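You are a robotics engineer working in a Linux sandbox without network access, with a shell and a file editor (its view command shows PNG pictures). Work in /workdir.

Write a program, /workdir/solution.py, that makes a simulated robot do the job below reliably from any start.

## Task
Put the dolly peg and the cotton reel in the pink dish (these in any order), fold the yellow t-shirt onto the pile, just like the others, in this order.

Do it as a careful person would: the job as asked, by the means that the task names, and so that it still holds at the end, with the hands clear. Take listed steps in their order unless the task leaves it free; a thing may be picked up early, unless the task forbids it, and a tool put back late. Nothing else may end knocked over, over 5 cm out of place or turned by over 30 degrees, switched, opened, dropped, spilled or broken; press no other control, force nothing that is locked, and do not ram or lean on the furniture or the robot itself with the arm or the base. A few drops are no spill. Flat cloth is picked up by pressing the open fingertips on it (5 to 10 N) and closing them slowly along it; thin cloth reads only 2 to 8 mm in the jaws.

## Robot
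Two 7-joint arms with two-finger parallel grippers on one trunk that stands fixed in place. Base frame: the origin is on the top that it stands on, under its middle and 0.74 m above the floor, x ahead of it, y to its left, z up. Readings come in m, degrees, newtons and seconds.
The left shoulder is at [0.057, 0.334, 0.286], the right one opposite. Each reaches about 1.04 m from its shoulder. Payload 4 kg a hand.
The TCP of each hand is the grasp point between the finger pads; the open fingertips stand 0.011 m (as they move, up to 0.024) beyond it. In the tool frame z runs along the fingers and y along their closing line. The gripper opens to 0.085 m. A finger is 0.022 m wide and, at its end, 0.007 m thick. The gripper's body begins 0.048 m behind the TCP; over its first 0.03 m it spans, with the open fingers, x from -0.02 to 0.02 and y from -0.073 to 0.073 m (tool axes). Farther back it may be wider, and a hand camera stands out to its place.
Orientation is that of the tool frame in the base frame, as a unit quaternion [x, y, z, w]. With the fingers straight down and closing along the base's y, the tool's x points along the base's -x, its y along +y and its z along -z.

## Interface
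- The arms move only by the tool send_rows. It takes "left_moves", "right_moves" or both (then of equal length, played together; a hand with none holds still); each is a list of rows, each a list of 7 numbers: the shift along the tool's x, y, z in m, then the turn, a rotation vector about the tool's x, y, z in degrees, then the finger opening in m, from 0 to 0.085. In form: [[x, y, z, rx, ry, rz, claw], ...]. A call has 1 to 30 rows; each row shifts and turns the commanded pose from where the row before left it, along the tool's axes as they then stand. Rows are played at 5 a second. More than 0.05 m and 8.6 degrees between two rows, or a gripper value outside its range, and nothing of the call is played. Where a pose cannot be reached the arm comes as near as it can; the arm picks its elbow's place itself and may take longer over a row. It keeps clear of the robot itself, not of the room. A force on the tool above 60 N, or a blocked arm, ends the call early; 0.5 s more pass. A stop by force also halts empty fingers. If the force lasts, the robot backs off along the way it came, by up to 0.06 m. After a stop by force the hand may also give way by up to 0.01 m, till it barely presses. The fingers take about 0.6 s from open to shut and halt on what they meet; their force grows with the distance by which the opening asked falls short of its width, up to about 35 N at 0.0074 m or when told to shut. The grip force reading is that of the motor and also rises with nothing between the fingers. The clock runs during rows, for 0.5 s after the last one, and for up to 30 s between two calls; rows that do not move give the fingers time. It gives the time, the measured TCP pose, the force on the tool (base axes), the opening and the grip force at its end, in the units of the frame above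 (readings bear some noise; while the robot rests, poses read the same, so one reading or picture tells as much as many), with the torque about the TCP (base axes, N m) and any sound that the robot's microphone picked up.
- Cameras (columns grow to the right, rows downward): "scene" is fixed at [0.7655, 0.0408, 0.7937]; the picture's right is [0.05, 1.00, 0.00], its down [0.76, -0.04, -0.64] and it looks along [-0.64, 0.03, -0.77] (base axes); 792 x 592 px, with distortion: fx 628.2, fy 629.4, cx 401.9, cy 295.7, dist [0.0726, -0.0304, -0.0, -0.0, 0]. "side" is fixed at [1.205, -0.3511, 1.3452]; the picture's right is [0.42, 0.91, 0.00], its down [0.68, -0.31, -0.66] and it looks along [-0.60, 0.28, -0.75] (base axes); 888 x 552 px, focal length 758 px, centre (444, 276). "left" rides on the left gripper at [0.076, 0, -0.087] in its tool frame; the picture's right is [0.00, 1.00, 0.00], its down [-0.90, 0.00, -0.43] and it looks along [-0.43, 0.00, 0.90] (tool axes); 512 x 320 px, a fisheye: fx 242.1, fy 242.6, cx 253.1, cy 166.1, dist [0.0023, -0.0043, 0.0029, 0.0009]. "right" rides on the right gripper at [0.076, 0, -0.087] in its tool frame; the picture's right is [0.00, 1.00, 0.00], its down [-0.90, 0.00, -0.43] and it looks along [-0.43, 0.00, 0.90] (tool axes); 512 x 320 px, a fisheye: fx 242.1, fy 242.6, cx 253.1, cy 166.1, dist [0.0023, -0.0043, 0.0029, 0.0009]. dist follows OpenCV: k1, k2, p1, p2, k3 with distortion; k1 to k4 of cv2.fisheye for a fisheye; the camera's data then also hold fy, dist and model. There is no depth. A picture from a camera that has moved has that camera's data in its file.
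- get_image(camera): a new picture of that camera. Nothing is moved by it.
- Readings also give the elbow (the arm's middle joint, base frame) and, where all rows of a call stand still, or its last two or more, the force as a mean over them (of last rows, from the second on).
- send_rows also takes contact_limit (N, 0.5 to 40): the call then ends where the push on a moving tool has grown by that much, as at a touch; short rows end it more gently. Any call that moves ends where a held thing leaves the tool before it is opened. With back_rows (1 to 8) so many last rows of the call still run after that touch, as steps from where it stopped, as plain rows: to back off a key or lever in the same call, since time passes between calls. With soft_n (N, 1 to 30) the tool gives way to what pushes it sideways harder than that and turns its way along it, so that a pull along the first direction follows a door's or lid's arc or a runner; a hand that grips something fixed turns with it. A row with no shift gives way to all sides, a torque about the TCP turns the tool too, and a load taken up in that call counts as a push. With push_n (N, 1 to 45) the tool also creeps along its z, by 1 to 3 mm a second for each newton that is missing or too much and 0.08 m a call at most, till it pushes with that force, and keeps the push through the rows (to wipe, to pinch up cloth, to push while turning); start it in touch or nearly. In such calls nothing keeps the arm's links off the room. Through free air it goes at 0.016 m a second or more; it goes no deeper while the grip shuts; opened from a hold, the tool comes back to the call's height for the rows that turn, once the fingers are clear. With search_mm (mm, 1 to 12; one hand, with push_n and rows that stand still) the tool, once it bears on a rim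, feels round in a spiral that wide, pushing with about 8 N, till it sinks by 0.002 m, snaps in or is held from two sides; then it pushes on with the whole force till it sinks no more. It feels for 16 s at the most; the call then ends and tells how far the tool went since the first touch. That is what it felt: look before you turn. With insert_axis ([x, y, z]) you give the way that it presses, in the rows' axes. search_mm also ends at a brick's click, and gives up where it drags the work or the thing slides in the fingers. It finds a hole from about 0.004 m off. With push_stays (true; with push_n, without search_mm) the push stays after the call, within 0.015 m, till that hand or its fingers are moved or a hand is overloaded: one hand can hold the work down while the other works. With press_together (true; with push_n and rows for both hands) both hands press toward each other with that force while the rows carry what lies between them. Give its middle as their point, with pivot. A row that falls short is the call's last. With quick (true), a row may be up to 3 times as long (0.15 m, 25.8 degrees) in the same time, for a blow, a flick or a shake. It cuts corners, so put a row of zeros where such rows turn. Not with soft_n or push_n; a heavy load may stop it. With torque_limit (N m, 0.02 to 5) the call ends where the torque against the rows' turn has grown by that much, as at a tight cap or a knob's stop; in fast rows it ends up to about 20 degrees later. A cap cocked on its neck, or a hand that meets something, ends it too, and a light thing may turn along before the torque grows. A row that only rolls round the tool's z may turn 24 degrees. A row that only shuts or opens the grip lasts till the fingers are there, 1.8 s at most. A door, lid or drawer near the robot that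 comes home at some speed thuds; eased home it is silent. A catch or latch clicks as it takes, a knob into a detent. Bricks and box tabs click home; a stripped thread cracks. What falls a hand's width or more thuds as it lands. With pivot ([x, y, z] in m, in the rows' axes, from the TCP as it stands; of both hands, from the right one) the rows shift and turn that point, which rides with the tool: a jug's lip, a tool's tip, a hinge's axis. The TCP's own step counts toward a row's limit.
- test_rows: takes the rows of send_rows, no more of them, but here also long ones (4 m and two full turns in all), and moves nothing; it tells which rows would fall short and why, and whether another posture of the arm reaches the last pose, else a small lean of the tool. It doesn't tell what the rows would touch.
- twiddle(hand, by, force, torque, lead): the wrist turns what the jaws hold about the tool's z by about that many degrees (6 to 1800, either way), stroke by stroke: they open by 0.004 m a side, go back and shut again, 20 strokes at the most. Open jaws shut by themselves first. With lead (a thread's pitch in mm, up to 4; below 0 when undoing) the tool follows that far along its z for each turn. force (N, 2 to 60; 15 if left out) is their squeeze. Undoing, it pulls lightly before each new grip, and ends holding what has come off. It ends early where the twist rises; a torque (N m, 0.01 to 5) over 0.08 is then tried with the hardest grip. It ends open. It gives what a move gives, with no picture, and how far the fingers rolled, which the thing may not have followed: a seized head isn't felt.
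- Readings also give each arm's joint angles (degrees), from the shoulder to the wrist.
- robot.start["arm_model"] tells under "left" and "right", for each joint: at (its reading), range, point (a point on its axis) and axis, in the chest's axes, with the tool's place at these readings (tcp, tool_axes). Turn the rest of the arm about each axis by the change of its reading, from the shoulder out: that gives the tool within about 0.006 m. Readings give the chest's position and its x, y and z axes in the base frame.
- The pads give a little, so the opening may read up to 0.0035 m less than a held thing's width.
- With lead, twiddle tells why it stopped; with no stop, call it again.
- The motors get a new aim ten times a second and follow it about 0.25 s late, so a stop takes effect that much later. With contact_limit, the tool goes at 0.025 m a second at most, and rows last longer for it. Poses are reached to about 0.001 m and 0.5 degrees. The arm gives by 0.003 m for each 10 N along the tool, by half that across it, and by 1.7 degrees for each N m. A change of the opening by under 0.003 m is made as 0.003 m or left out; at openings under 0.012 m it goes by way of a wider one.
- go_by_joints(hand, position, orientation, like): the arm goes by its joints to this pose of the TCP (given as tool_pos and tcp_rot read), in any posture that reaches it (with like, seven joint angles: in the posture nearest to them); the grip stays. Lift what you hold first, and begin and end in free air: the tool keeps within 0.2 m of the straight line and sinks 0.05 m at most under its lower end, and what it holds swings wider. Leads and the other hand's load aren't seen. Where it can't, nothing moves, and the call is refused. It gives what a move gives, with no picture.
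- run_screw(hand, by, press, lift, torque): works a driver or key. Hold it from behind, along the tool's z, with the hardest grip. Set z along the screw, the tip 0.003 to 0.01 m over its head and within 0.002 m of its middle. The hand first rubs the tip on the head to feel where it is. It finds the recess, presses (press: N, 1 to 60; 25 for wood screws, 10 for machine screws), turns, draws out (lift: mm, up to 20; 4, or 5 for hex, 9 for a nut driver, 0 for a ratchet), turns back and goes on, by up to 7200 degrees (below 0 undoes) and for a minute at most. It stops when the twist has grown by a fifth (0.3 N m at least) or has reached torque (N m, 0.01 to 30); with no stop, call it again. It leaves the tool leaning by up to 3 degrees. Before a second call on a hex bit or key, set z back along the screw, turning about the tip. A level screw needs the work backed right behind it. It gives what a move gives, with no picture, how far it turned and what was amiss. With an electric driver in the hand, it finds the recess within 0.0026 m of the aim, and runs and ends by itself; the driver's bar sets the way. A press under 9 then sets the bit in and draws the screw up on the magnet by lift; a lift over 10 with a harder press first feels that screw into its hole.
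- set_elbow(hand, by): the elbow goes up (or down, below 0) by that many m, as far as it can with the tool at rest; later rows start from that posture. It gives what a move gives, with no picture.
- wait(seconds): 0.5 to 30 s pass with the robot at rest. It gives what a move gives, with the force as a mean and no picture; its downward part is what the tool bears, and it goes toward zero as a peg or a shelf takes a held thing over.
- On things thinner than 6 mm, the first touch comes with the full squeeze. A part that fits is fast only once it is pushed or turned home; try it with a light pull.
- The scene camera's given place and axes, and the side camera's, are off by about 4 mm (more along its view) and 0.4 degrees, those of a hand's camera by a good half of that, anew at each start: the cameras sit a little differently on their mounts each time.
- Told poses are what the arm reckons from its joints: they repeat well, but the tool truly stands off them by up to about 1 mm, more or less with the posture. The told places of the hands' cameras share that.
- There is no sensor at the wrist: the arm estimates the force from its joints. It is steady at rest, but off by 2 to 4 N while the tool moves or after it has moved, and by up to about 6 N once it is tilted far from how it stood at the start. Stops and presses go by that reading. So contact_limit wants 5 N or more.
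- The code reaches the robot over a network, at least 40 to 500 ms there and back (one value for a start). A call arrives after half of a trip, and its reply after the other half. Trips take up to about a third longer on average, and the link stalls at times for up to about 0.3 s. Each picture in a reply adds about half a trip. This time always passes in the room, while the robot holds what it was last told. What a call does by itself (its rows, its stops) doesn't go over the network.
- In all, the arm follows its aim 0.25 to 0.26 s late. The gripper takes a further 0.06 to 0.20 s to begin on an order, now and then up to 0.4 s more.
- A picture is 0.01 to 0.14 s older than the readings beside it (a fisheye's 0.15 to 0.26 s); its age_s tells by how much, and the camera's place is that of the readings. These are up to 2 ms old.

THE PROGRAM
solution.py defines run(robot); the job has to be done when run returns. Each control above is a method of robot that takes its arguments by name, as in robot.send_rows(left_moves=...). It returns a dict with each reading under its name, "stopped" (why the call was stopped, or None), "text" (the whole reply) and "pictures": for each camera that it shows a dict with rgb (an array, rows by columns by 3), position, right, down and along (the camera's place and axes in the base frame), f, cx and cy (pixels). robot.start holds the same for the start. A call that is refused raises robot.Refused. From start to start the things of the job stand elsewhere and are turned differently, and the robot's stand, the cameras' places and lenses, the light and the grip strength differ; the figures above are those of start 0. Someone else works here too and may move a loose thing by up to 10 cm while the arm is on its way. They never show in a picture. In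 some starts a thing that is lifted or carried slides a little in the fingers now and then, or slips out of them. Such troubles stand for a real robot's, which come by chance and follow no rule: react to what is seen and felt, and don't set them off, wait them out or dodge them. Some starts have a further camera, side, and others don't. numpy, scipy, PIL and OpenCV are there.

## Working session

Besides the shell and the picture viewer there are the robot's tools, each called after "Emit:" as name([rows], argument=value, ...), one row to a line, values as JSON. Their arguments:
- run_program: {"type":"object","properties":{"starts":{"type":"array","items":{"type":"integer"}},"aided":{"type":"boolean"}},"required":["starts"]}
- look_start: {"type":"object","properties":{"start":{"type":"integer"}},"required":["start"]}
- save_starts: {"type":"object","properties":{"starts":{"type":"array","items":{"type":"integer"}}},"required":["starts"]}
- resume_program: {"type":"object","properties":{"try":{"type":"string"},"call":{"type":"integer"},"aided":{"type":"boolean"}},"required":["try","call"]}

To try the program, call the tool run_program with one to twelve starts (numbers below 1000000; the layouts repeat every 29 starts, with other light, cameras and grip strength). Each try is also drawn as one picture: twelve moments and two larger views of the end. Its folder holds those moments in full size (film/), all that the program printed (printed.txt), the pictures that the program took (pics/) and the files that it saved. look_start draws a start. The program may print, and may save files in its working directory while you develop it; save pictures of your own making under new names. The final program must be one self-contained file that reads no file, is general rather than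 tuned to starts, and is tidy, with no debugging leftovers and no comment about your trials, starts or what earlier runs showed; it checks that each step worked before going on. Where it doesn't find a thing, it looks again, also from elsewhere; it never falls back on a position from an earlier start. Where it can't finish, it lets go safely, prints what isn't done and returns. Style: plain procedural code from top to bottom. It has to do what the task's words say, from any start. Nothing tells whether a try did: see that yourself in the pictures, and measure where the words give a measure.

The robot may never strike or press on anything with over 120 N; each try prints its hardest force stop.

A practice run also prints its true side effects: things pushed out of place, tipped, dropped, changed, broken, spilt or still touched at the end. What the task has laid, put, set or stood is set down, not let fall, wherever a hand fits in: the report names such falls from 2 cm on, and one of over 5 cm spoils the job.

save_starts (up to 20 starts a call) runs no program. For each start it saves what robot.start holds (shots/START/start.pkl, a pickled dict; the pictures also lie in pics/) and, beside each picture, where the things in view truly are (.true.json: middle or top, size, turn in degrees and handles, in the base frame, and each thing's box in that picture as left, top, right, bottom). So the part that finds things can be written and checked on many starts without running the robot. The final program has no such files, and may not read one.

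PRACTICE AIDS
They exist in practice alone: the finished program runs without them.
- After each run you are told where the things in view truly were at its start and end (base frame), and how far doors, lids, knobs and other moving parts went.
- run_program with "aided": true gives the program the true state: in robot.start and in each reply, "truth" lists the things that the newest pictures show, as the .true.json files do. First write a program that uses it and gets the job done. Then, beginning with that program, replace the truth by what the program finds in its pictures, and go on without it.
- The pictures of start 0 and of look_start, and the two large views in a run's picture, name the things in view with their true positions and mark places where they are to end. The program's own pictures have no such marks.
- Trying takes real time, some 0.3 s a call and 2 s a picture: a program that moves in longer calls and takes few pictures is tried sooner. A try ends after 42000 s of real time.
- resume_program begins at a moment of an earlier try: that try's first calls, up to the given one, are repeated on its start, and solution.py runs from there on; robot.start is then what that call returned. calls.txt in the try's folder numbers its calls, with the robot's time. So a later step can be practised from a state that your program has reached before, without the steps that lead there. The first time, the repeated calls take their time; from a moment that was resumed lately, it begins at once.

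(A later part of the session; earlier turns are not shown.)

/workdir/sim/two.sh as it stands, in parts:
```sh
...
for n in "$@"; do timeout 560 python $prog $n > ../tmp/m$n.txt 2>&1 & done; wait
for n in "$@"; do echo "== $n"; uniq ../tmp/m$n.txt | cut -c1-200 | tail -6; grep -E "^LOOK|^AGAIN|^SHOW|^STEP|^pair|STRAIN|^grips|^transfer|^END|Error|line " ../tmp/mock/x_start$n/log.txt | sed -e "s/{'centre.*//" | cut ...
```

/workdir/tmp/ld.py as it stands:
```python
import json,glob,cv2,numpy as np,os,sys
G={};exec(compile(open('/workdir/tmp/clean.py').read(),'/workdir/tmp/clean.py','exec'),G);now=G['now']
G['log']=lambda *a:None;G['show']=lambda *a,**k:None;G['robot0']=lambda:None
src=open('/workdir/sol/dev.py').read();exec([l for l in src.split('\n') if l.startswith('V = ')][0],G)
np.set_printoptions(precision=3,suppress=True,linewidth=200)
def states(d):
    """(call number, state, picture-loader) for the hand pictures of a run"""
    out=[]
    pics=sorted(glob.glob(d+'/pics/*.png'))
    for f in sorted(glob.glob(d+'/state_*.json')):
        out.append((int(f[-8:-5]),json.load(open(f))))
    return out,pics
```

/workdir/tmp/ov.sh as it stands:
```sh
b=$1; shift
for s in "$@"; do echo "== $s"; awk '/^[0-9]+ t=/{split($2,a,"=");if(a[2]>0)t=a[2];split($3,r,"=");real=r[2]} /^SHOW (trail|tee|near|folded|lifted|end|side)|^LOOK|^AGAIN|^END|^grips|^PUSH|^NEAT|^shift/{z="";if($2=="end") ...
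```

```bash
cd /workdir && sh tmp/ov.sh 019 39 40 32 30 303 60 33 37 44 51 55 43
```

```text
== 39
trail 0.227 @177 | trail 0.284 @204 | side 1 0.53 1.00 0.312 @226 | tee 0.90 @226 | LAY@226 | near 0.80 0.394 @261 | LOOK 0.80/0.89 up0 L0.394 ex0.001@261 | LAY@261 | near 0.87 0.406 @297 | LOOK 0.87/0.88 up1 L0.406 ex0.002@297 | LAY@297 | near 0.75 0.383 @329 | LOOK 0.75/0.87 up0 L0.383 ex-0.029@329 | LAY@329 | near 0.80 0.412 @364 | LOOK 0.80/0.86 up1 L0.412 ex-0.055@364 | LAY@364 | near 0.82 0.401 @398 | LOOK 0.82/0.85 up0 L0.401 ex-0.018@398 | LAY@398 | near 0.80 0.404 @426 | LOOK 0.80/0.84 up1 L0.404 ex-0.018@426 | LAY@426 | near 0.84 0.407 @455 | LOOK 0.84/0.84 up0 L0.407 ex-0.020@455 | LAY@455 | near 0.78 0.398 @485 | LOOK 0.78/0.84 up1 L0.398 ex-0.033@485 | LAY@485 | near 0.85 0.412 @523 | LOOK 0.85/0.84 up0 L0.412 ex-0.007@523 | folded 0.154 0.401 0.98 @548 | folded 0.157 0.213 0.99 @619 | lifted 0 1574 @636 | lean 0.494@642 | end 0.155 0.225 0.85  z0.121@663 | END [ 0.006 -0.018 -0.008  0.015] 9@663 | NEAT False@663 | real 12310
== 40
trail 0.237 @178 | trail 0.282 @204 | side 1 0.54 0.21 0.281 @227 | side -1 0.63 0.11 0.289 @227 | trail 0.342 @246 | side 1 0.56 0.80 0.307 @267 | side -1 0.56 0.78 0.281 @267 | tee 0.92 @267 | LAY@267 | side 1 0.56 0.79 0.305 @304 | side -1 0.56 0.80 0.282 @304 | tee 0.92 @304 | LAY@304 | side 1 0.56 0.80 0.307 @325 | side -1 0.56 0.84 0.282 @325 | tee 0.92 @325 | LAY@325 | side 1 0.56 0.81 0.306 @370 | side -1 0.56 0.78 0.283 @370 | tee 0.92 @370 | LAY@370 | side 1 0.56 0.80 0.307 @411 | side -1 0.56 0.77 0.281 @411 | tee 0.92 @411 | LAY@411 | side 1 0.56 0.79 0.306 @454 | side -1 0.56 0.83 0.280 @454 | tee 0.92 @454 | LAY@454 | side 1 0.56 0.80 0.307 @485 | side -1 0.56 0.78 0.282 @485 | tee 0.92 @485 | LAY@485 | side 1 0.56 0.81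 0.306 @515 | side -1 0.56 0.78 0.281 @515 | tee 0.92 @515 | LAY@515 | side 1 0.56 0.79 0.307 @556 | side -1 0.56 0.78 0.283 @556 | tee 0.92 @556 | LAY@556 | side 1 0.56 0.81 0.306 @598 | side -1 0.56 0.79 0.282 @598 | tee 0.92 @598 | LAY@598 | side 1 0.56 0.80 0.304 @645 | side -1 0.56 0.79 0.280 @645 | tee 0.92 @645 | LAY@645 | side 1 0.56 0.81 0.307 @665 | side -1 0.56 0.78 0.281 @665 | tee 0.92 @665 | LAY@665 | side 1 0.56 0.84 0.306 @706 | side -1 0.56 0.80 0.284 @706 | tee 0.92 @706 | LAY@706 | side 1 0.54 0.86 0.278 @727 | side -1 0.56 0.79 0.281 @727 | tee 0.92 @727 | LAY@727 | side 1 0.56 0.81 0.307 @770 | side -1 0.56 0.78 0.283 @770 | tee 0.92 @770 | LAY@770 | side 1 0.56 0.81 0.306 @813 | side -1 0.56 0.78 0.281 @813 | tee 0.92 @813 | LAY@813 | side 1 0.56 0.81 0.306 @834 | side -1 0.56 0.78 0.281 @834 | tee 0.92 @834 | LAY@834 | side 1 0.56 0.81 0.307 @880 | side -1 0.56 0.79 0.283 @880 | tee 0.92 @880 | LAY@880 | side 1 0.56 0.80 0.307 @921 | side -1 0.56 0.80 0.282 @921 | tee 0.92 @921 | LAY@921 | AGAIN@966 | real 6619
== 32
trail 0.272 @202 | trail 0.379 @229 | tee 0.81 @255 | trail 0.352 @273 | side -1 0.71 0.10 0.303 @294 | LAY@294 | near 0.82 0.394 @330 | LOOK 0.82/0.89 up1 L0.394 ex-0.012@330 | LAY@330 | near 0.91 0.420 @365 | LOOK 0.91/0.88 up0 L0.420 ex-0.018@365 | folded 0.170 0.411 1.00 @386 | folded 0.183 0.205 0.97 @428 | lifted 0 1822 @444 | lean 0.683@449 | end 0.189 0.196 0.96  z0.081@466 | END [ 0.005  0.018  0.026 -0.006] -22@466 | NEAT False@466 | AGAIN@466 | trail 0.346 @509 | trail 0.323 @554 | tee 0.82 @575 | trail 0.323 @596 | tee 0.94 @622 | LAY@622 | AGAIN@665 | trail 0.347 @708 | tee 0.93 @731 | LAY@731 | trail 0.355 @778 | trail 0.315 @821 | trail 0.223 @864 | trail 0.276 @890 | trail 0.273 @913 | trail 0.254 @954 | real 17016
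== 30
trail 0.185 @157 | trail 0.338 @180 | side 1 0.74 0.07 0.285 @202 | LAY@202 | near 0.73 0.372 @240 | LOOK 0.73/0.89 up0 L0.372 ex0.003@240 | LAY@240 | near 0.93 0.408 @278 | LOOK 0.93/0.88 up1 L0.408 ex-0.001@278 | LAY@278 | near 0.92 0.416 @311 | LOOK 0.92/0.87 up0 L0.416 ex-0.007@311 | folded 0.190 0.409 0.92 @335 | folded 0.174 0.216 0.98 @377 | lifted 0 1740 @397 | lean 0.132@406 | end 0.185 0.213 0.96  z0.084@435 | END [-0.015 -0.012  0.031  0.014] -5@435 | NEAT False@435 | AGAIN@435 | trail 0.086 @477 | trail 0.070 @513 | trail 0.150 @541 | trail 0.311 @566 | side -1 0.78 0.03 0.273 @589 | LAY@589 | near 0.75 0.372 @623 | LOOK 0.75/0.89 up1 L0.372 ex-0.014@623 | LAY@623 | near 0.80 0.394 @661 | LOOK 0.80/0.88 up0 L0.394 ex0.016@661 | LAY@661 | near 0.88 0.408 @694 | LOOK 0.88/0.87 up1 L0.408 ex0.002@694 | LAY@694 | near 0.80 0.392 @729 | tee 0.78 @729 | trail 0.291 @755 | trail 0.322 @782 | side 1 0.54 0.78 0.292 @807 | side -1 0.54 0.78 0.278 @807 | tee 0.86 @807 | LAY@807 | near 0.74 0.385 @844 | LOOK 0.74/0.86 up0 L0.385 ex-0.061@844 | LAY@844 | near 0.83 0.394 @882 | LOOK 0.83/0.85 up0 L0.394 ex0.005@882 | LAY@882 | real 17012
== 303
trail 0.252 @152 | trail 0.325 @178 | side 1 0.74 0.05 0.298 @203 | LAY@203 | near 0.76 0.389 @244 | LOOK 0.76/0.89 up0 L0.389 ex0.008@244 | LAY@244 | near 0.69 0.396 @288 | LOOK 0.69/0.88 up1 L0.396 ex-0.034@288 | LAY@288 | near 0.83 0.413 @325 | LOOK 0.83/0.87 up0 L0.413 ex-0.002@325 | LAY@325 | near 0.74 0.405 @364 | LOOK 0.74/0.86 up1 L0.405 ex-0.032@364 | LAY@364 | near 0.83 0.408 @403 | LOOK 0.83/0.85 up0 L0.408 ex0.004@403 | LAY@403 | near 0.80 0.406 @439 | LOOK 0.80/0.84 up1 L0.406 ex-0.006@439 | LAY@439 | near 0.87 0.418 @471 | LOOK 0.87/0.84 up0 L0.418 ex0.000@471 | folded 0.152 0.408 0.94 @500 | folded 0.155 0.215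 0.95 @570 | lifted 0 1556 @585 | lean 0.247@592 | end 0.159 0.194 0.97  z0.094@610 | END [-0.018 -0.016  0.004 -0.005] -3@610 | NEAT True@610 | real 12322
== 60
trail 0.243 @184 | trail 0.258 @209 | trail 0.238 @237 | trail 0.238 @265 | trail 0.263 @311 | trail 0.262 @344 | trail 0.180 @379 | trail 0.295 @406 | trail 0.319 @453 | side 1 0.73 0.17 0.290 @481 | trail 0.368 @500 | tee 0.94 @526 | LAY@526 | near 0.72 0.346 @569 | LOOK 0.72/0.89 up1 L0.346 ex-0.046@569 | LAY@569 | near 0.71 0.359 @606 | LOOK 0.71/0.88 up0 L0.359 ex-0.049@606 | LAY@606 | near 0.87 0.402 @643 | LOOK 0.87/0.87 up1 L0.402 ex-0.005@643 | LAY@643 | near 0.91 0.412 @676 | LOOK 0.91/0.86 up0 L0.412 ex-0.018@676 | folded 0.180 0.416 1.00 @700 | folded 0.183 0.211 0.98 @769 | lifted 0 1700 @785 | lean 0.613@795 | end 0.197 0.197 0.96  z0.084@812 | END [-0.005  0.034  0.025 -0.045] -4@812 | NEAT False@812 | real 15385
== 33
trail 0.241 @184 | trail 0.306 @220 | side 1 0.53 0.77 0.247 @247 | side -1 0.61 0.62 0.302 @247 | LAY@247 | near 0.61 0.401 @293 | side 1 0.65 0.02 0.317 @293 | trail 0.287 @324 | trail 0.291 @363 | tee 0.90 @390 | LAY@390 | near 0.83 0.393 @444 | LOOK 0.83/0.89 up0 L0.393 ex-0.010@444 | LAY@444 | near 0.93 0.426 @480 | LOOK 0.93/0.88 up1 L0.426 ex-0.019@480 | LAY@480 | near 0.93 0.418 @513 | LOOK 0.93/0.87 up0 L0.418 ex-0.021@513 | folded 0.184 0.418 1.00 @537 | folded 0.193 0.206 0.96 @616 | lifted 0 1899 @634 | lean 0.207@644 | end 0.213 0.241 0.83  z0.086@692 | END [-0.009  0.006  0.054  0.021] -2@692 | NEAT False@692 | real 13099
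== 37
trail 0.218 @187 | trail 0.274 @215 | trail 0.252 @247 | trail 0.250 @281 | side 1 0.64 0.80 0.232 @310 | side -1 0.59 0.88 0.262 @310 | trail 0.319 @334 | side -1 0.54 0.98 0.270 @369 | trail 0.259 @389 | trail 0.266 @424 | trail 0.265 @460 | side 1 0.54 0.02 0.239 @488 | trail 0.317 @507 | side 1 0.72 0.13 0.235 @531 | trail 0.373 @551 | side 1 0.54 0.79 0.271 @578 | side -1 0.54 0.69 0.281 @578 | tee 0.91 @578 | LAY@578 | near 0.63 0.339 @621 | side -1 0.66 0.01 0.280 @621 | LAY@621 | near 0.89 0.402 @663 | LOOK 0.89/0.89 up1 L0.402 ex-0.022@663 | LAY@663 | near 0.91 0.424 @700 | LOOK 0.91/0.88 up0 L0.424 ex-0.025@700 | LAY@700 | near 0.86 0.398 @738 | LOOK 0.86/0.87 up1 L0.398 ex-0.001@738 | LAY@738 | near 0.86 0.412 @773 | LOOK 0.86/0.86 up0 L0.412 ex-0.010@773 | folded 0.162 0.405 0.97 @797 | folded 0.162 0.220 0.98 @860 | lifted 97 1620 @879 | lean 0.628@886 | end 0.174 0.210 0.98  z0.078@903 | END [ 0.007  0.001 -0.007 -0.005] -2@903 | NEAT True@903 | real 16635
== 44
trail 0.223 @183 | trail 0.274 @209 | trail 0.304 @235 | trail 0.322 @284 | trail 0.302 @335 | trail 0.314 @381 | trail 0.307 @433 | trail 0.318 @478 | trail 0.315 @527 | trail 0.329 @576 | trail 0.340 @625 | trail 0.351 @673 | trail 0.340 @725 | trail 0.339 @772 | side 1 0.72 0.13 0.278 @801 | trail 0.381 @819 | tee 0.94 @858 | LAY@858 | real 17322
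== 51
trail 0.188 @144 | trail 0.300 @169 | side 1 0.64 0.17 0.290 @190 | LAY@190 | near 0.72 0.370 @227 | tee 0.75 @227 | trail 0.343 @246 | side -1 0.75 0.23 0.269 @269 | LAY@269 | near 0.73 0.396 @306 | LOOK 0.73/0.89 up1 L0.396 ex-0.010@306 | LAY@306 | near 0.85 0.432 @345 | LOOK 0.85/0.88 up0 L0.432 ex-0.049@345 | LAY@345 | near 0.89 0.420 @378 | LOOK 0.89/0.87 up1 L0.420 ex0.012@378 | LAY@378 | near 0.91 0.410 @412 | LOOK 0.91/0.86 up0 L0.410 ex0.007@412 | folded 0.180 0.410 0.97 @434 | folded 0.182 0.212 0.98 @484 | lifted 0 1820 @496 | lean 0.579@502 | end 0.185 0.209 0.98  z0.084@515 | END [ 0.015 -0.014 -0.002  0.008] 1@515 | NEAT True@515 | real 10999
== 55
trail 0.248 @174 | trail 0.328 @201 | side 1 0.61 0.89 0.263 @232 | LAY@232 | near 0.68 0.353 @270 | LOOK 0.68/0.89 up0 L0.353 ex-0.011@270 | LAY@270 | trail 0.348 @329 | side 1 0.66 0.05 0.238 @354 | LAY@354 | near 0.71 0.365 @393 | LOOK 0.71/0.88 up1 L0.365 ex-0.008@393 | LAY@393 | near 0.73 0.354 @428 | LOOK 0.73/0.87 up0 L0.354 ex-0.010@428 | LAY@428 | near 0.87 0.394 @469 | LOOK 0.87/0.86 up1 L0.394 ex-0.029@469 | LAY@469 | near 0.87 0.415 @508 | LOOK 0.87/0.85 up0 L0.415 ex-0.019@508 | folded 0.160 0.404 0.96 @539 | folded 0.160 0.204 0.99 @577 | lifted 0 1600 @593 | lean -0.07@602 | end 0.174 0.200 0.96  z0.088@622 | END [-0.007 -0.023  0.007  0.008] 0@622 | NEAT True@622 | real 12414
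== 43
trail 0.244 @181 | trail 0.370 @203 | side 1 0.57 0.12 0.292 @224 | LAY@224 | near 0.80 0.416 @259 | LOOK 0.80/0.89 up0 L0.416 ex-0.007@259 | LAY@259 | near 0.86 0.408 @294 | LOOK 0.86/0.88 up1 L0.408 ex-0.016@294 | LAY@294 | near 0.92 0.422 @324 | LOOK 0.92/0.87 up0 L0.422 ex-0.020@324 | folded 0.182 0.414 0.97 @344 | folded 0.184 0.212 0.99 @378 | lifted 0 1840 @394 | lean -0.15@401 | end 0.191 0.200 0.96  z0.087@418 | END [ 0.005 -0.012  0.013 -0.003] -1@418 | NEAT True@418 | real 7741
```

```bash
cd /workdir/tmp && cat fin.py; python xf.py 019_start39 019_start32 019_start30 019_start303 019_start60 019_start33 019_start37 019_start51 019_start55 019_start43 2>&1 | cut -c1-250
```

```text
import glob,sys,subprocess,re
# fin.py batch size starts which : first 'end' (or k-th) pictures
b=sys.argv[1];args=[]
for n in sys.argv[3].split(','):
    shows=[l.split()[1:3] for l in open(f'/workdir/runs/{b}_start{n}/log.txt') if l.startswith('SHOW')]
    vs=[]
    for w in sys.argv[4].split(','):
        t=w.endswith('*');w=w.rstrip('*');tag,k=w.split(':')
        idx=[i+1 for i,s in enumerate(shows) if s[0]==tag and (tag!='end' or s[1] not in('spread','brush'))] if tag not in('spread','brush') else [i+1 for i,s in enumerate(shows) if s[1]==tag]
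        if idx and -len(idx)<=int(k)<len(idx): vs.append(str(idx[int(k)])+('t' if t else ''))
    if vs: args.append(n+':'+','.join(vs))
subprocess.run(['python','cams.py',b,sys.argv[2],*args],stdout=subprocess.DEVNULL)
== 019_start39
spots [-0.057 -0.082  0.059 -0.084] 0.15730353103632028 0.21340812605893672
  take lean cross {'left': -0.02, 'right': 0.44}
  before: centre 0.002 neck 0.004
  lifted span 0.118 centre cross -0.004 along 0.051 z -0.050| neck 0.003 -0.024 0.007| lean cross {'left': -0.0, 'right': 0.54} along {'left': 0.08, 'right': -0.04} hinge {'left': -0.02, 'right': 0.08}
  over   span 0.116 centre cross -0.030 along 0.001 z -0.091| neck 0.003 -0.011 0.015| lean cross {'left': -0.63, 'right': 0.04} along {'left': -0.18, 'right': 0.02} hinge {'left': -0.62, 'right': -0.37}
  down   span 0.118 centre cross -0.023 along -0.077 z 0.005| neck 0.001 -0.000 0.019| lean cross {'left': -0.13, 'right': 0.44} along {'left': -0.02, 'right': -0.23} hinge {'left': -0.21, 'right': -0.0}
  end    span 0.118 centre cross -0.024 along -0.079 z 0.005| neck -0.003 0.021 -0.019| lean cross {'left': -0.13, 'right': 0.44} along {'left': -0.02, 'right': -0.23} hinge {'left': -0.21, 'right': -0.0}
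END [ 0.006 -0.018 -0.008  0.015] 9.27259826660155
== 019_start32
spots [-0.067 -0.073  0.073 -0.072] 0.18254670925201608 0.2045435443076935
  take lean cross {'right': -0.44, 'left': -0.39}
  before: centre 0.001 neck 0.001
  lifted span 0.141 centre cross 0.002 along -0.035 z -0.047| neck 0.006 0.019 0.018| lean cross {'left': -0.29, 'right': -0.0} along {'left': 0.06, 'right': -0.03} hinge {'left': 0.09, 'right': 0.53}
  over   span 0.140 centre cross 0.010 along -0.001 z -0.072| neck -0.000 0.016 0.020| lean cross {'left': 0.04, 'right': 0.74} along {'left': -0.0, 'right': -0.2} hinge {'left': 0.38, 'right': 0.99}
  down   span 0.141 centre cross 0.002 along 0.058 z -0.008| neck 0.007 0.019 0.016| lean cross {'left': -0.18, 'right': -0.02} along {'left': 0.11, 'right': -0.88} hinge {'left': 0.2, 'right': 0.65}
  end    span 0.141 centre cross -0.002 along 0.048 z -0.010| neck 0.018 -0.047 -0.016| lean cross {'left': -0.18, 'right': -0.02} along {'left': 0.11, 'right': -0.88} hinge {'left': 0.2, 'right': 0.65}
END [ 0.005  0.018  0.026 -0.006] -22.472629547119183
== 019_start30
spots [-0.057 -0.084  0.063 -0.085] 0.1742072686649158 0.21645654794817623
  take lean cross {'right': 0.44, 'left': 0.23}
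  before: centre 0.002 neck 0.003
  lifted span 0.121 centre cross -0.008 along -0.045 z -0.052| neck -0.009 0.034 -0.001| lean cross {'left': -0.31, 'right': 0.2} along {'left': -0.05, 'right': 0.06} hinge {'left': -0.54, 'right': -0.25}
  over   span 0.120 centre cross -0.017 along -0.008 z -0.123| neck -0.003 0.039 -0.023| lean cross {'left': 0.09, 'right': 0.97} along {'left': -0.1, 'right': -0.22} hinge {'left': -0.26, 'right': 0.52}
  down   span 0.117 centre cross -0.025 along 0.093 z -0.007| neck -0.008 0.018 0.014| lean cross {'left': 0.03, 'right': 0.61} along {'left': -0.27, 'right': -0.89} hinge {'left': -0.31, 'right': 0.15}
  end    span 0.117 centre cross -0.033 along 0.087 z -0.008| neck -0.015 -0.036 -0.019| lean cross {'left': 0.03, 'right': 0.61} along {'left': -0.27, 'right': -0.89} hinge {'left': -0.31, 'right': 0.15}
END [-0.015 -0.012  0.031  0.014] -5.820907592773454
== 019_start303
spots [-0.051 -0.069  0.049 -0.078] 0.15510660441278046 0.21509672454740783
  take lean cross {'right': 0.57, 'left': -0.28}
  before: centre -0.009 neck -0.037
  lifted span 0.099 centre cross -0.011 along -0.056 z -0.041| neck -0.043 0.018 -0.005| lean cross {'left': -0.4, 'right': 0.12} along {'left': -0.11, 'right': 0.04} hinge {'left': -0.14, 'right': -0.45}
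  over   span 0.099 centre cross 0.008 along -0.008 z -0.084| neck -0.039 0.016 -0.010| lean cross {'left': 0.0, 'right': 0.85} along {'left': 0.07, 'right': -0.3} hinge {'left': 0.21, 'right': 0.29}
  down   span 0.099 centre cross -0.009 along 0.068 z 0.002| neck -0.042 0.015 0.005| lean cross {'left': -0.34, 'right': 0.36} along {'left': -0.08, 'right': -0.17} hinge {'left': -0.13, 'right': -0.2}
  end    span 0.099 centre cross -0.007 along 0.069 z 0.001| neck -0.030 -0.039 0.008| lean cross {'left': -0.34, 'right': 0.36} along {'left': -0.08, 'right': -0.17} hinge {'left': -0.13, 'right': -0.2}
END [-0.018 -0.016  0.004 -0.005] -3.434997558593774
== 019_start60
spots [-0.07  -0.075  0.068 -0.078] 0.18345066825945872 0.2105546270907345
  take lean cross {'right': -0.42, 'left': -0.45}
  before: centre -0.001 neck -0.000
  lifted span 0.139 centre cross 0.011 along -0.046 z -0.041| neck 0.003 0.031 -0.010| lean cross {'left': -0.14, 'right': -0.34} along {'left': 0.11, 'right': -0.84} hinge {'left': 0.41, 'right': 0.15}
  over   span 0.139 centre cross 0.023 along -0.003 z -0.072| neck -0.000 0.019 0.020| lean cross {'left': -0.09, 'right': 0.36} along {'left': -0.1, 'right': 0.13} hinge {'left': 0.45, 'right': 0.78}
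  down   span 0.140 centre cross 0.023 along 0.063 z -0.005| neck 0.004 0.011 0.025| lean cross {'left': -0.22, 'right': 0.15} along {'left': -0.2, 'right': -0.01} hinge {'left': 0.34, 'right': 0.66}
  end    span 0.140 centre cross -0.007 along 0.023 z -0.008| neck -0.016 -0.077 -0.019| lean cross {'left': -0.22, 'right': 0.15} along {'left': -0.2, 'right': -0.01} hinge {'left': 0.34, 'right': 0.66}
END [-0.005  0.034  0.025 -0.045] -4.934728622436527
== 019_start33
spots [-0.07  -0.075  0.077 -0.074] 0.1927281459798622 0.2061127526406181
  take lean cross {'left': -0.38, 'right': 0.08}
  before: centre 0.005 neck 0.003
  lifted span 0.147 centre cross 0.016 along 0.049 z -0.042| neck 0.009 -0.018 0.003| lean cross {'left': -0.25, 'right': 0.05} along {'left': -0.04, 'right': 0.05} hinge {'left': 0.19, 'right': 0.0}
  over   span 0.146 centre cross 0.043 along 0.044 z -0.123| neck 0.006 -0.004 0.014| lean cross {'left': -0.59, 'right': -0.39} along {'left': -0.82, 'right': -0.27} hinge {'left': -0.06, 'right': -0.36}
  down   span 0.147 centre cross 0.046 along -0.077 z -0.013| neck 0.007 -0.011 0.004| lean cross {'left': 0.01, 'right': -0.24} along {'left': -0.16, 'right': 0.39} hinge {'left': 0.4, 'right': -0.24}
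  end    span 0.147 centre cross 0.048 along -0.074 z -0.014| neck 0.009 0.057 -0.019| lean cross {'left': 0.01, 'right': -0.24} along {'left': -0.16, 'right': 0.39} hinge {'left': 0.4, 'right': -0.24}
END [-0.009  0.006  0.054  0.021] -2.9885206222534175
== 019_start37
spots [-0.061 -0.087  0.063 -0.088] 0.16170112651614443 0.22049835934818224
  take lean cross {'right': -0.29, 'left': -0.51}
  before: centre -0.001 neck -0.002
  lifted span 0.123 centre cross 0.006 along -0.053 z -0.047| neck 0.002 0.020 0.010| lean cross {'left': -0.4, 'right': -0.28} along {'left': 0.4, 'right': -0.47} hinge {'left': 0.19, 'right': 0.06}
  over   span 0.124 centre cross 0.021 along -0.012 z -0.075| neck -0.001 0.012 0.016| lean cross {'left': -0.06, 'right': 0.51} along {'left': -0.01, 'right': 0.14} hinge {'left': 0.47, 'right': 0.78}
  down   span 0.125 centre cross 0.020 along 0.067 z -0.007| neck 0.002 0.011 0.019| lean cross {'left': -0.26, 'right': 0.21} along {'left': -0.22, 'right': -0.07} hinge {'left': 0.31, 'right': 0.6}
  end    span 0.125 centre cross 0.020 along 0.066 z -0.007| neck 0.005 -0.038 -0.020| lean cross {'left': -0.26, 'right': 0.21} along {'left': -0.22, 'right': -0.07} hinge {'left': 0.31, 'right': 0.6}
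END [ 0.007  0.001 -0.007 -0.005] -2.5559539794921653
== 019_start51
spots [-0.071 -0.075  0.071 -0.081] 0.18200038373470306 0.21200042963027954
  take lean cross {'right': -0.37, 'left': -0.27}
  before: centre -0.003 neck 0.003
  lifted span 0.144 centre cross 0.007 along -0.038 z -0.049| neck 0.010 0.024 0.017| lean cross {'left': -0.2, 'right': -0.02} along {'left': 0.07, 'right': -0.11} hinge {'left': 0.06, 'right': 0.49}
  over   span 0.140 centre cross 0.017 along -0.006 z -0.079| neck 0.004 0.007 0.021| lean cross {'left': -0.01, 'right': 0.87} along {'left': -0.04, 'right': 0.27} hinge {'left': 0.2, 'right': 0.97}
  down   span 0.140 centre cross 0.022 along 0.069 z -0.006| neck 0.008 0.012 0.024| lean cross {'left': -0.01, 'right': 0.65} along {'left': -0.03, 'right': -0.15} hinge {'left': 0.21, 'right': 0.98}
  end    span 0.140 centre cross 0.022 along 0.069 z -0.007| neck 0.015 -0.033 -0.019| lean cross {'left': -0.01, 'right': 0.65} along {'left': -0.03, 'right': -0.15} hinge {'left': 0.21, 'right': 0.98}
END [ 0.015 -0.014 -0.002  0.008] 1.4908905029296786
== 019_start55
spots [-0.059 -0.071  0.06  -0.081] 0.16000029444694516 0.20400038361549375
  take lean cross {'right': 0.54, 'left': 0.32}
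  before: centre -0.012 neck 0.009
  lifted span 0.119 centre cross -0.015 along -0.040 z -0.047| neck 0.003 0.031 0.011| lean cross {'left': -0.12, 'right': 0.3} along {'left': -0.08, 'right': 0.21} hinge {'left': -0.46, 'right': -0.29}
  over   span 0.116 centre cross -0.005 along 0.001 z -0.090| neck 0.014 0.014 -0.004| lean cross {'left': 0.0, 'right': 0.89} along {'left': 0.03, 'right': 0.38} hinge {'left': -0.4, 'right': 0.27}
  down   span 0.121 centre cross -0.020 along 0.075 z -0.002| neck 0.015 0.003 0.004| lean cross {'left': -0.18, 'right': 0.33} along {'left': -0.13, 'right': 0.2} hinge {'left': -0.57, 'right': -0.24}
  end    span 0.121 centre cross -0.021 along 0.077 z -0.003| neck 0.004 -0.014 -0.006| lean cross {'left': -0.18, 'right': 0.33} along {'left': -0.13, 'right': 0.2} hinge {'left': -0.57, 'right': -0.24}
END [-0.007 -0.023  0.007  0.008] 0.11990547180176252
== 019_start43
spots [-0.072 -0.069  0.074 -0.079] 0.1840004175901413 0.21200045943260196
  take lean cross {'right': 0.57, 'left': 0.46}
  before: centre -0.007 neck 0.011
  lifted span 0.145 centre cross -0.008 along -0.042 z -0.047| neck 0.006 0.028 0.002| lean cross {'left': 0.13, 'right': 0.33} along {'left': -0.08, 'right': 0.17} hinge {'left': -0.35, 'right': -0.26}
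  over   span 0.146 centre cross -0.008 along -0.004 z -0.083| neck 0.006 0.021 0.009| lean cross {'left': 0.03, 'right': 0.75} along {'left': -0.0, 'right': -0.31} hinge {'left': -0.5, 'right': 0.19}
  down   span 0.147 centre cross -0.017 along 0.065 z -0.005| neck 0.004 0.014 0.007| lean cross {'left': 0.11, 'right': 0.51} along {'left': -0.13, 'right': -0.66} hinge {'left': -0.45, 'right': -0.08}
  end    span 0.147 centre cross -0.016 along 0.062 z -0.005| neck 0.004 -0.038 -0.016| lean cross {'left': 0.11, 'right': 0.51} along {'left': -0.13, 'right': -0.66} hinge {'left': -0.45, 'right': -0.08}
END [ 0.005 -0.012  0.013 -0.003] -1.6539459228515794
```

```bash
cd /workdir/tmp && python fin.py 019 260 39,32,30,60,33 'folded:1*,lifted:-1,over:0,down:-1,end:0,end:0*' && python -c "
import cv2;print(cv2.imread('/workdir/tmp/o.png').shape)"
```

```text
(1300, 1560, 3)
```

View /workdir/tmp/o.png

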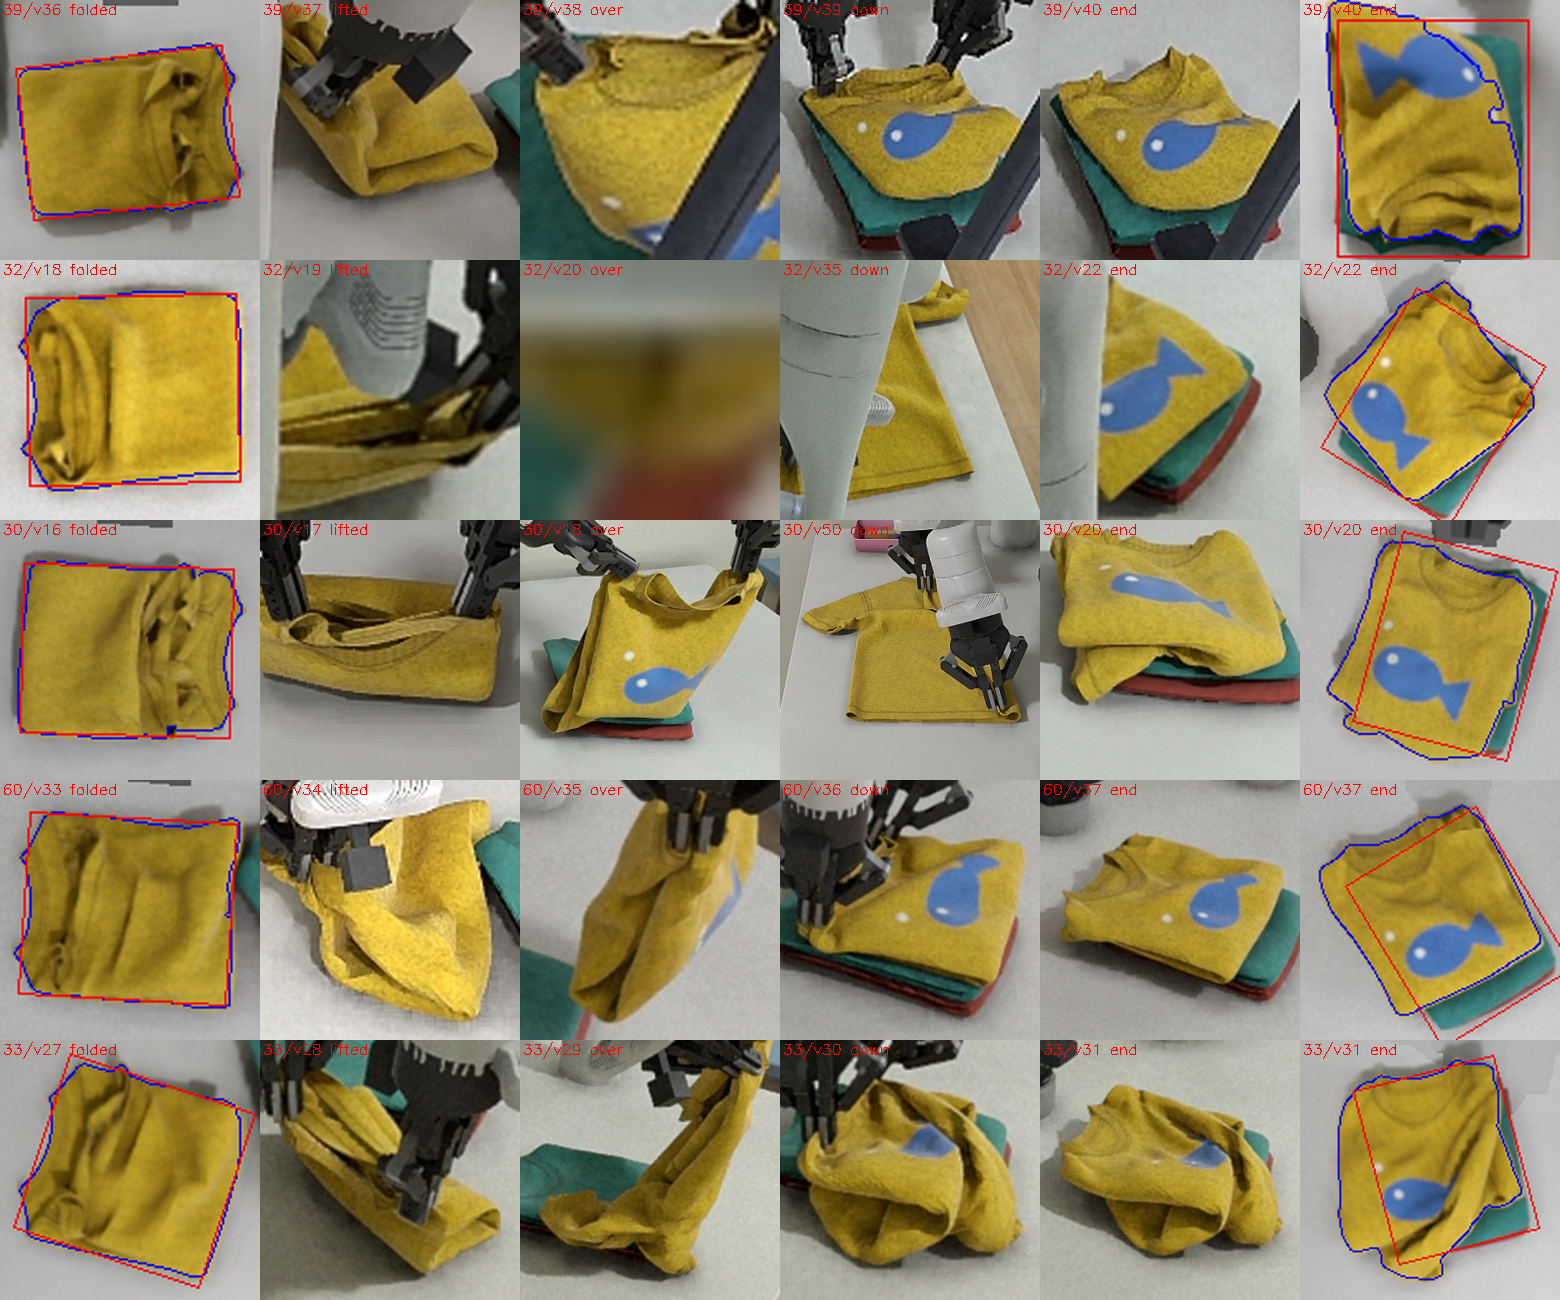

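```bash
cd /workdir/tmp && python fin.py 019 260 303,37,51,55,43 'folded:0*,folded:1*,over:0,down:-1,end:0,end:0*'
```

```text
(no output)
```

View /workdir/tmp/o.png

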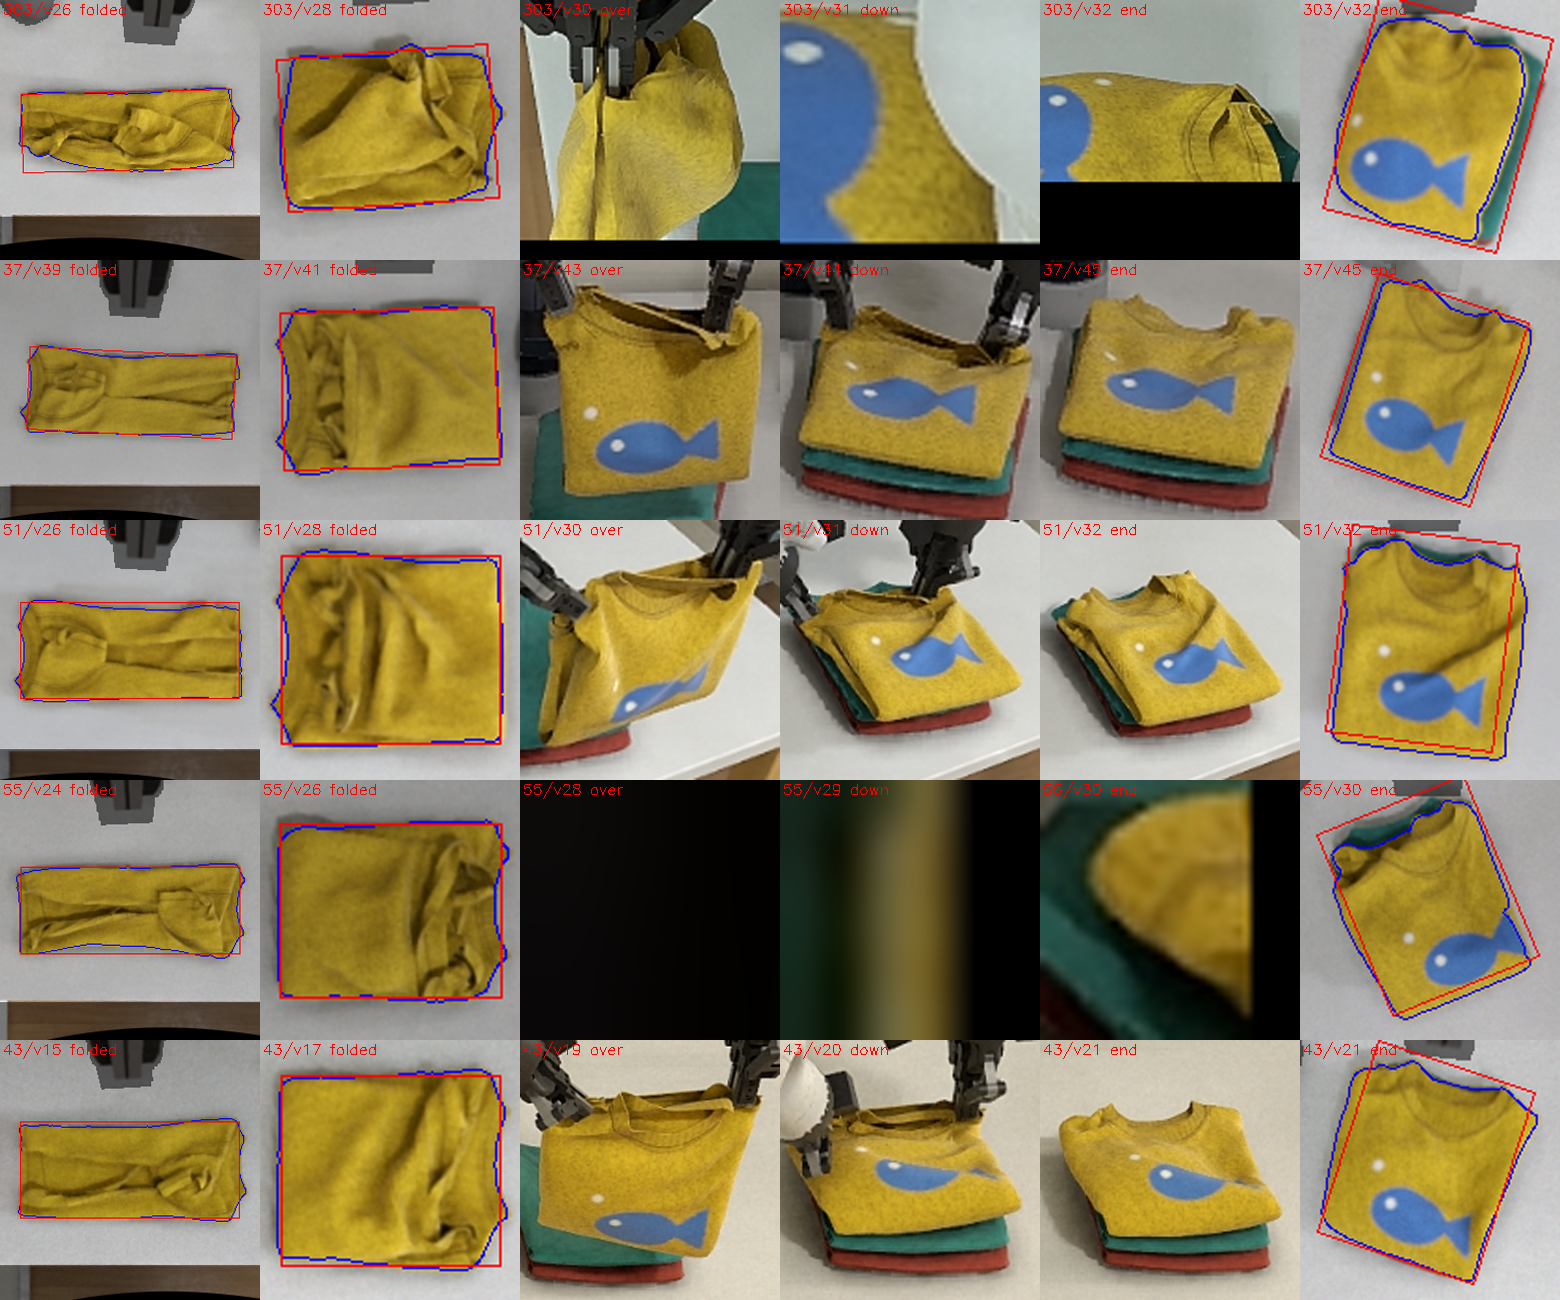

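```bash
cd /workdir && awk '/^SHOW trail 0.304/{on=1} on{print; n++} n>62{exit}' runs/019_start44/log.txt | sed -e "s/{'centre.*//" | cut -c1-210
```

```text
SHOW trail 0.304 
110 t=241.0 real=3336 press_and_shut/pinch_corner/draw_out {'left_moves': 15}
      l [0.3507, -0.3317, 0.0326] F[-2.4, -0.1, 0.9] o0.04 g0.2 q[58, 70, -24, 42, 22, 64, 15]
111 t=246.9 real=3583 press_and_shut/pinch_corner/draw_out {'left_moves': 2, 'push_n': 8}
      l [0.3506, -0.3351, 0.0301] F[-2.6, 2.5, 7.8] o0.0032 g7.0 q[58, 70, -24, 42, 22, 64, 15]
112 t=254.7 real=3821 carry/draw_out/spread {'left_moves': 30, 'right_moves': 30}
      l [0.3463, -0.1874, 0.2243] F[-2.3, -0.4, 0.3] o0.0029 g4.5 q[49, 43, -25, 62, 18, 76, 17]
      r [0.3473, -0.5314, 0.2293] F[-0.4, 3.5, -0.6] o0.0016 g39.2 q[-32, 11, 4, 110, -1, 59, 59]
113 t=256.6 real=3885 carry/draw_out/spread {'left_moves': 6, 'right_moves': 6}
      l [0.1613, -0.1895, 0.0436] F[-2.6, -0.4, 0.2] o0.0029 g4.4 q[64, 48, -22, 90, 20, 44, -5]
      r [0.1613, -0.5334, 0.0438] F[0.7, 2.6, 1.3] o0.0016 g39.9 q[-58, 30, 7, 136, -5, 26, 91]
114 t=258.1 real=3935 let_go/put_down/fold_sides {'left_moves': 1, 'right_moves': 1}
      l [0.1613, -0.1893, 0.0434] F[-3.4, -0.4, 0.9] o0.0295 g0.1 q[64, 48, -22, 90, 20, 44, -5]
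      r [0.1616, -0.5334, 0.0435] F[0.3, 2.3, 1.4] o0.0295 g0.1 q[-58, 30, 7, 136, -5, 26, 91]
115 t=259.5 real=3976 let_go/put_down/fold_sides {'left_moves': 3, 'right_moves': 3}
      l [0.1635, -0.1872, 0.1536] F[0.0, -1.3, -0.2] o0.0295 g0.0 q[62, 39, -26, 84, 16, 59, -2]
      r [0.1659, -0.5405, 0.1539] F[0.4, 3.0, -1.3] o0.0295 g0.0 q[-55, 13, 9, 127, -1, 52, 87]
116 t=263.1 real=3993 travel/look_over/fold_sides {'right_moves': 13, 'left_moves': 13}
      l [0.4628, 0.2587, 0.3824] F[-2.0, 1.0, 0.7] o0.0 g32.5 q[11, 13, 2, 78, -1, 89, -9]
      r [0.3386, -0.3636, 0.4223] F[0.2, -1.1, -1.9] o0.0 g32.2 q[-28, -4, -19, 89, -1, 95, 3]
117 t=0.0 real=3996 take_picture/look_over/fold_sides/fold_shirt {'camera': 'right'}
118 t=0.0 real=4000 show/find_side/<genexpr>/spread {'camera': 'side'}
SHOW side 1 0.44 0.66 0.312 
119 t=265.4 real=4007 travel/trail/draw_out {'right_moves': 1, 'left_moves': 1}
      l [0.4602, 0.2594, 0.3834] F[-1.0, 1.7, 0.4] o0.0 g31.8 q[11, 13, 2, 78, 0, 90, -10]
      r [0.3386, -0.3635, 0.4225] F[0.1, -1.1, -1.9] o0.0 g32.2 q[-28, -4, -19, 89, -1, 95, 3]
120 t=269.2 real=4037 press_and_shut/pinch_corner/trail {'right_moves': 15}
      r [0.1598, -0.528, 0.034] F[-1.2, 0.7, 2.4] o0.04 g0.0 q[-68, 33, 8, 135, -24, 29, -4]
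121 t=271.7 real=4120 press_and_shut/pinch_corner/trail {'right_moves': 2, 'push_n': 8}
      r [0.1603, -0.526, 0.0287] F[0.0, 0.2, 7.2] o0.0036 g39.7 q[-69, 34, 7, 136, -25, 27, -3]
122 t=279.3 real=4343 carry/trail/draw_out {'right_moves': 30}
      r [0.3304, -0.6027, 0.2482] F[-1.6, 1.2, 0.0] o0.0032 g39.8 q[-62, 15, -20, 101, 5, 65, -61]
123 t=280.2 real=4374 carry/trail/draw_out {'right_moves': 1}
      r [0.3302, -0.641, 0.2232] F[0.5, 1.5, -0.4] o0.0032 g39.6 q[-63, 20, -18, 99, 6, 62, -58]
124 t=284.3 real=4506 travel/look_at/trail {'left_moves': 13}
      l [0.304, -0.256, 0.2963] F[-3.0, 1.8, 1.1] o0.0 g32.6 q[62, 36, -10, 61, 6, 69, -78]
125 t=0.0 real=4514 take_picture/look_at/trail/draw_out {'camera': 'left'}
126 t=0.0 real=4526 show/trail/draw_out/spread {'camera': 'side'}
SHOW trail 0.322 
127 t=290.3 real=4705 press_and_shut/pinch_corner/draw_out {'left_moves': 19}
      l [0.3125, -0.3176, 0.0322] F[-1.3, -0.3, -0.2] o0.04 g0.1 q[58, 70, -30, 43, 27, 69, 40]
128 t=292.8 real=4808 press_and_shut/pinch_corner/draw_out {'left_moves': 2, 'push_n': 8}
      l [0.3151, -0.3209, 0.0277] F[-0.1, 0.9, 11.8] o0.0043 g39.9 q[58, 70, -30, 43, 27, 68, 40]
129 t=300.5 real=5077 carry/draw_out/spread {'left_moves': 30, 'right_moves': 30}
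      l [0.3443, -0.1792, 0.2227] F[-2.6, 0.9, -1.4] o0.004 g39.6 q[47, 43, -30, 64, 22, 76, 43]
      r [0.3465, -0.5398, 0.2289] F[-0.6, 3.3, 1.3] o0.0032 g39.7 q[-58, 13, -26, 109, 6, 59, -72]
130 t=303.1 real=5170 carry/draw_out/spread {'left_moves': 6, 'right_moves': 6}
      l [0.1621, -0.1796, 0.0427] F[-1.5, -2.8, 0.9] o0.004 g39.7 q[58, 49, -29, 93, 25, 42, 22]
      r [0.1604, -0.5424, 0.0441] F[1.1, 1.7, 0.9] o0.0032 g40.2 q[-79, 31, -16, 135, 15, 26, -51]
131 t=305.2 real=5233 let_go/put_down/fold_sides {'left_moves': 1, 'right_moves': 1}
      l [0.1614, -0.1799, 0.0423] F[-1.2, -1.4, 0.5] o0.03 g0.0 q[58, 49, -29, 93, 25, 42, 22]
      r [0.1593, -0.5426, 0.0441] F[1.3, 1.9, 0.4] o0.03 g0.2 q[-79, 31, -16, 135, 15, 26, -51]
132 t=306.5 real=5263 let_go/put_down/fold_sides {'left_moves': 3, 'right_moves': 3}
      l [0.1647, -0.1771, 0.1533] F[-1.9, -0.9, 0.9] o0.03 g0.0 q[54, 39, -34, 88, 19, 56, 26]
      r [0.1615, -0.5492, 0.1546] F[1.1, 0.0, 0.5] o0.03 g0.1 q[-86, 14, -22, 126, 4, 51, -41]
133 t=310.4 real=5281 travel/look_over/fold_sides {'right_moves': 16, 'left_moves': 16}
      l [0.459, 0.2615, 0.385] F[-2.1, -0.2, -0.1] o0.0 g31.6 q[8, 13, -2, 78, 0, 90, -10]
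      r [0.3381, -0.3635, 0.4223] F[-1.2, 2.9, -1.6] o0.0 g30.6 q[-65, -6, -50, 88, -4, 95, 8]
134 t=314.0 real=5294 stand_up/travel/look_over/fold_sides {'hand': 'right'}
      r [0.3373, -0.363, 0.4226] F[-0.5, 3.2, -0.4] o0.0 g31.2 q[-12, -4, -5, 90, 0, 95, 1]
135 t=0.0 real=5296 take_picture/look_over/fold_sides/fold_shirt {'camera': 'right'}
136 t=316.0 real=5303 travel/trail/draw_out {'right_moves': 1, 'left_moves': 1}
      l [0.4597, 0.26, 0.384] F[-1.8, 0.7, 0.0] o0.0 g31.8 q[8, 13, -2, 78, 1, 90, -11]
```

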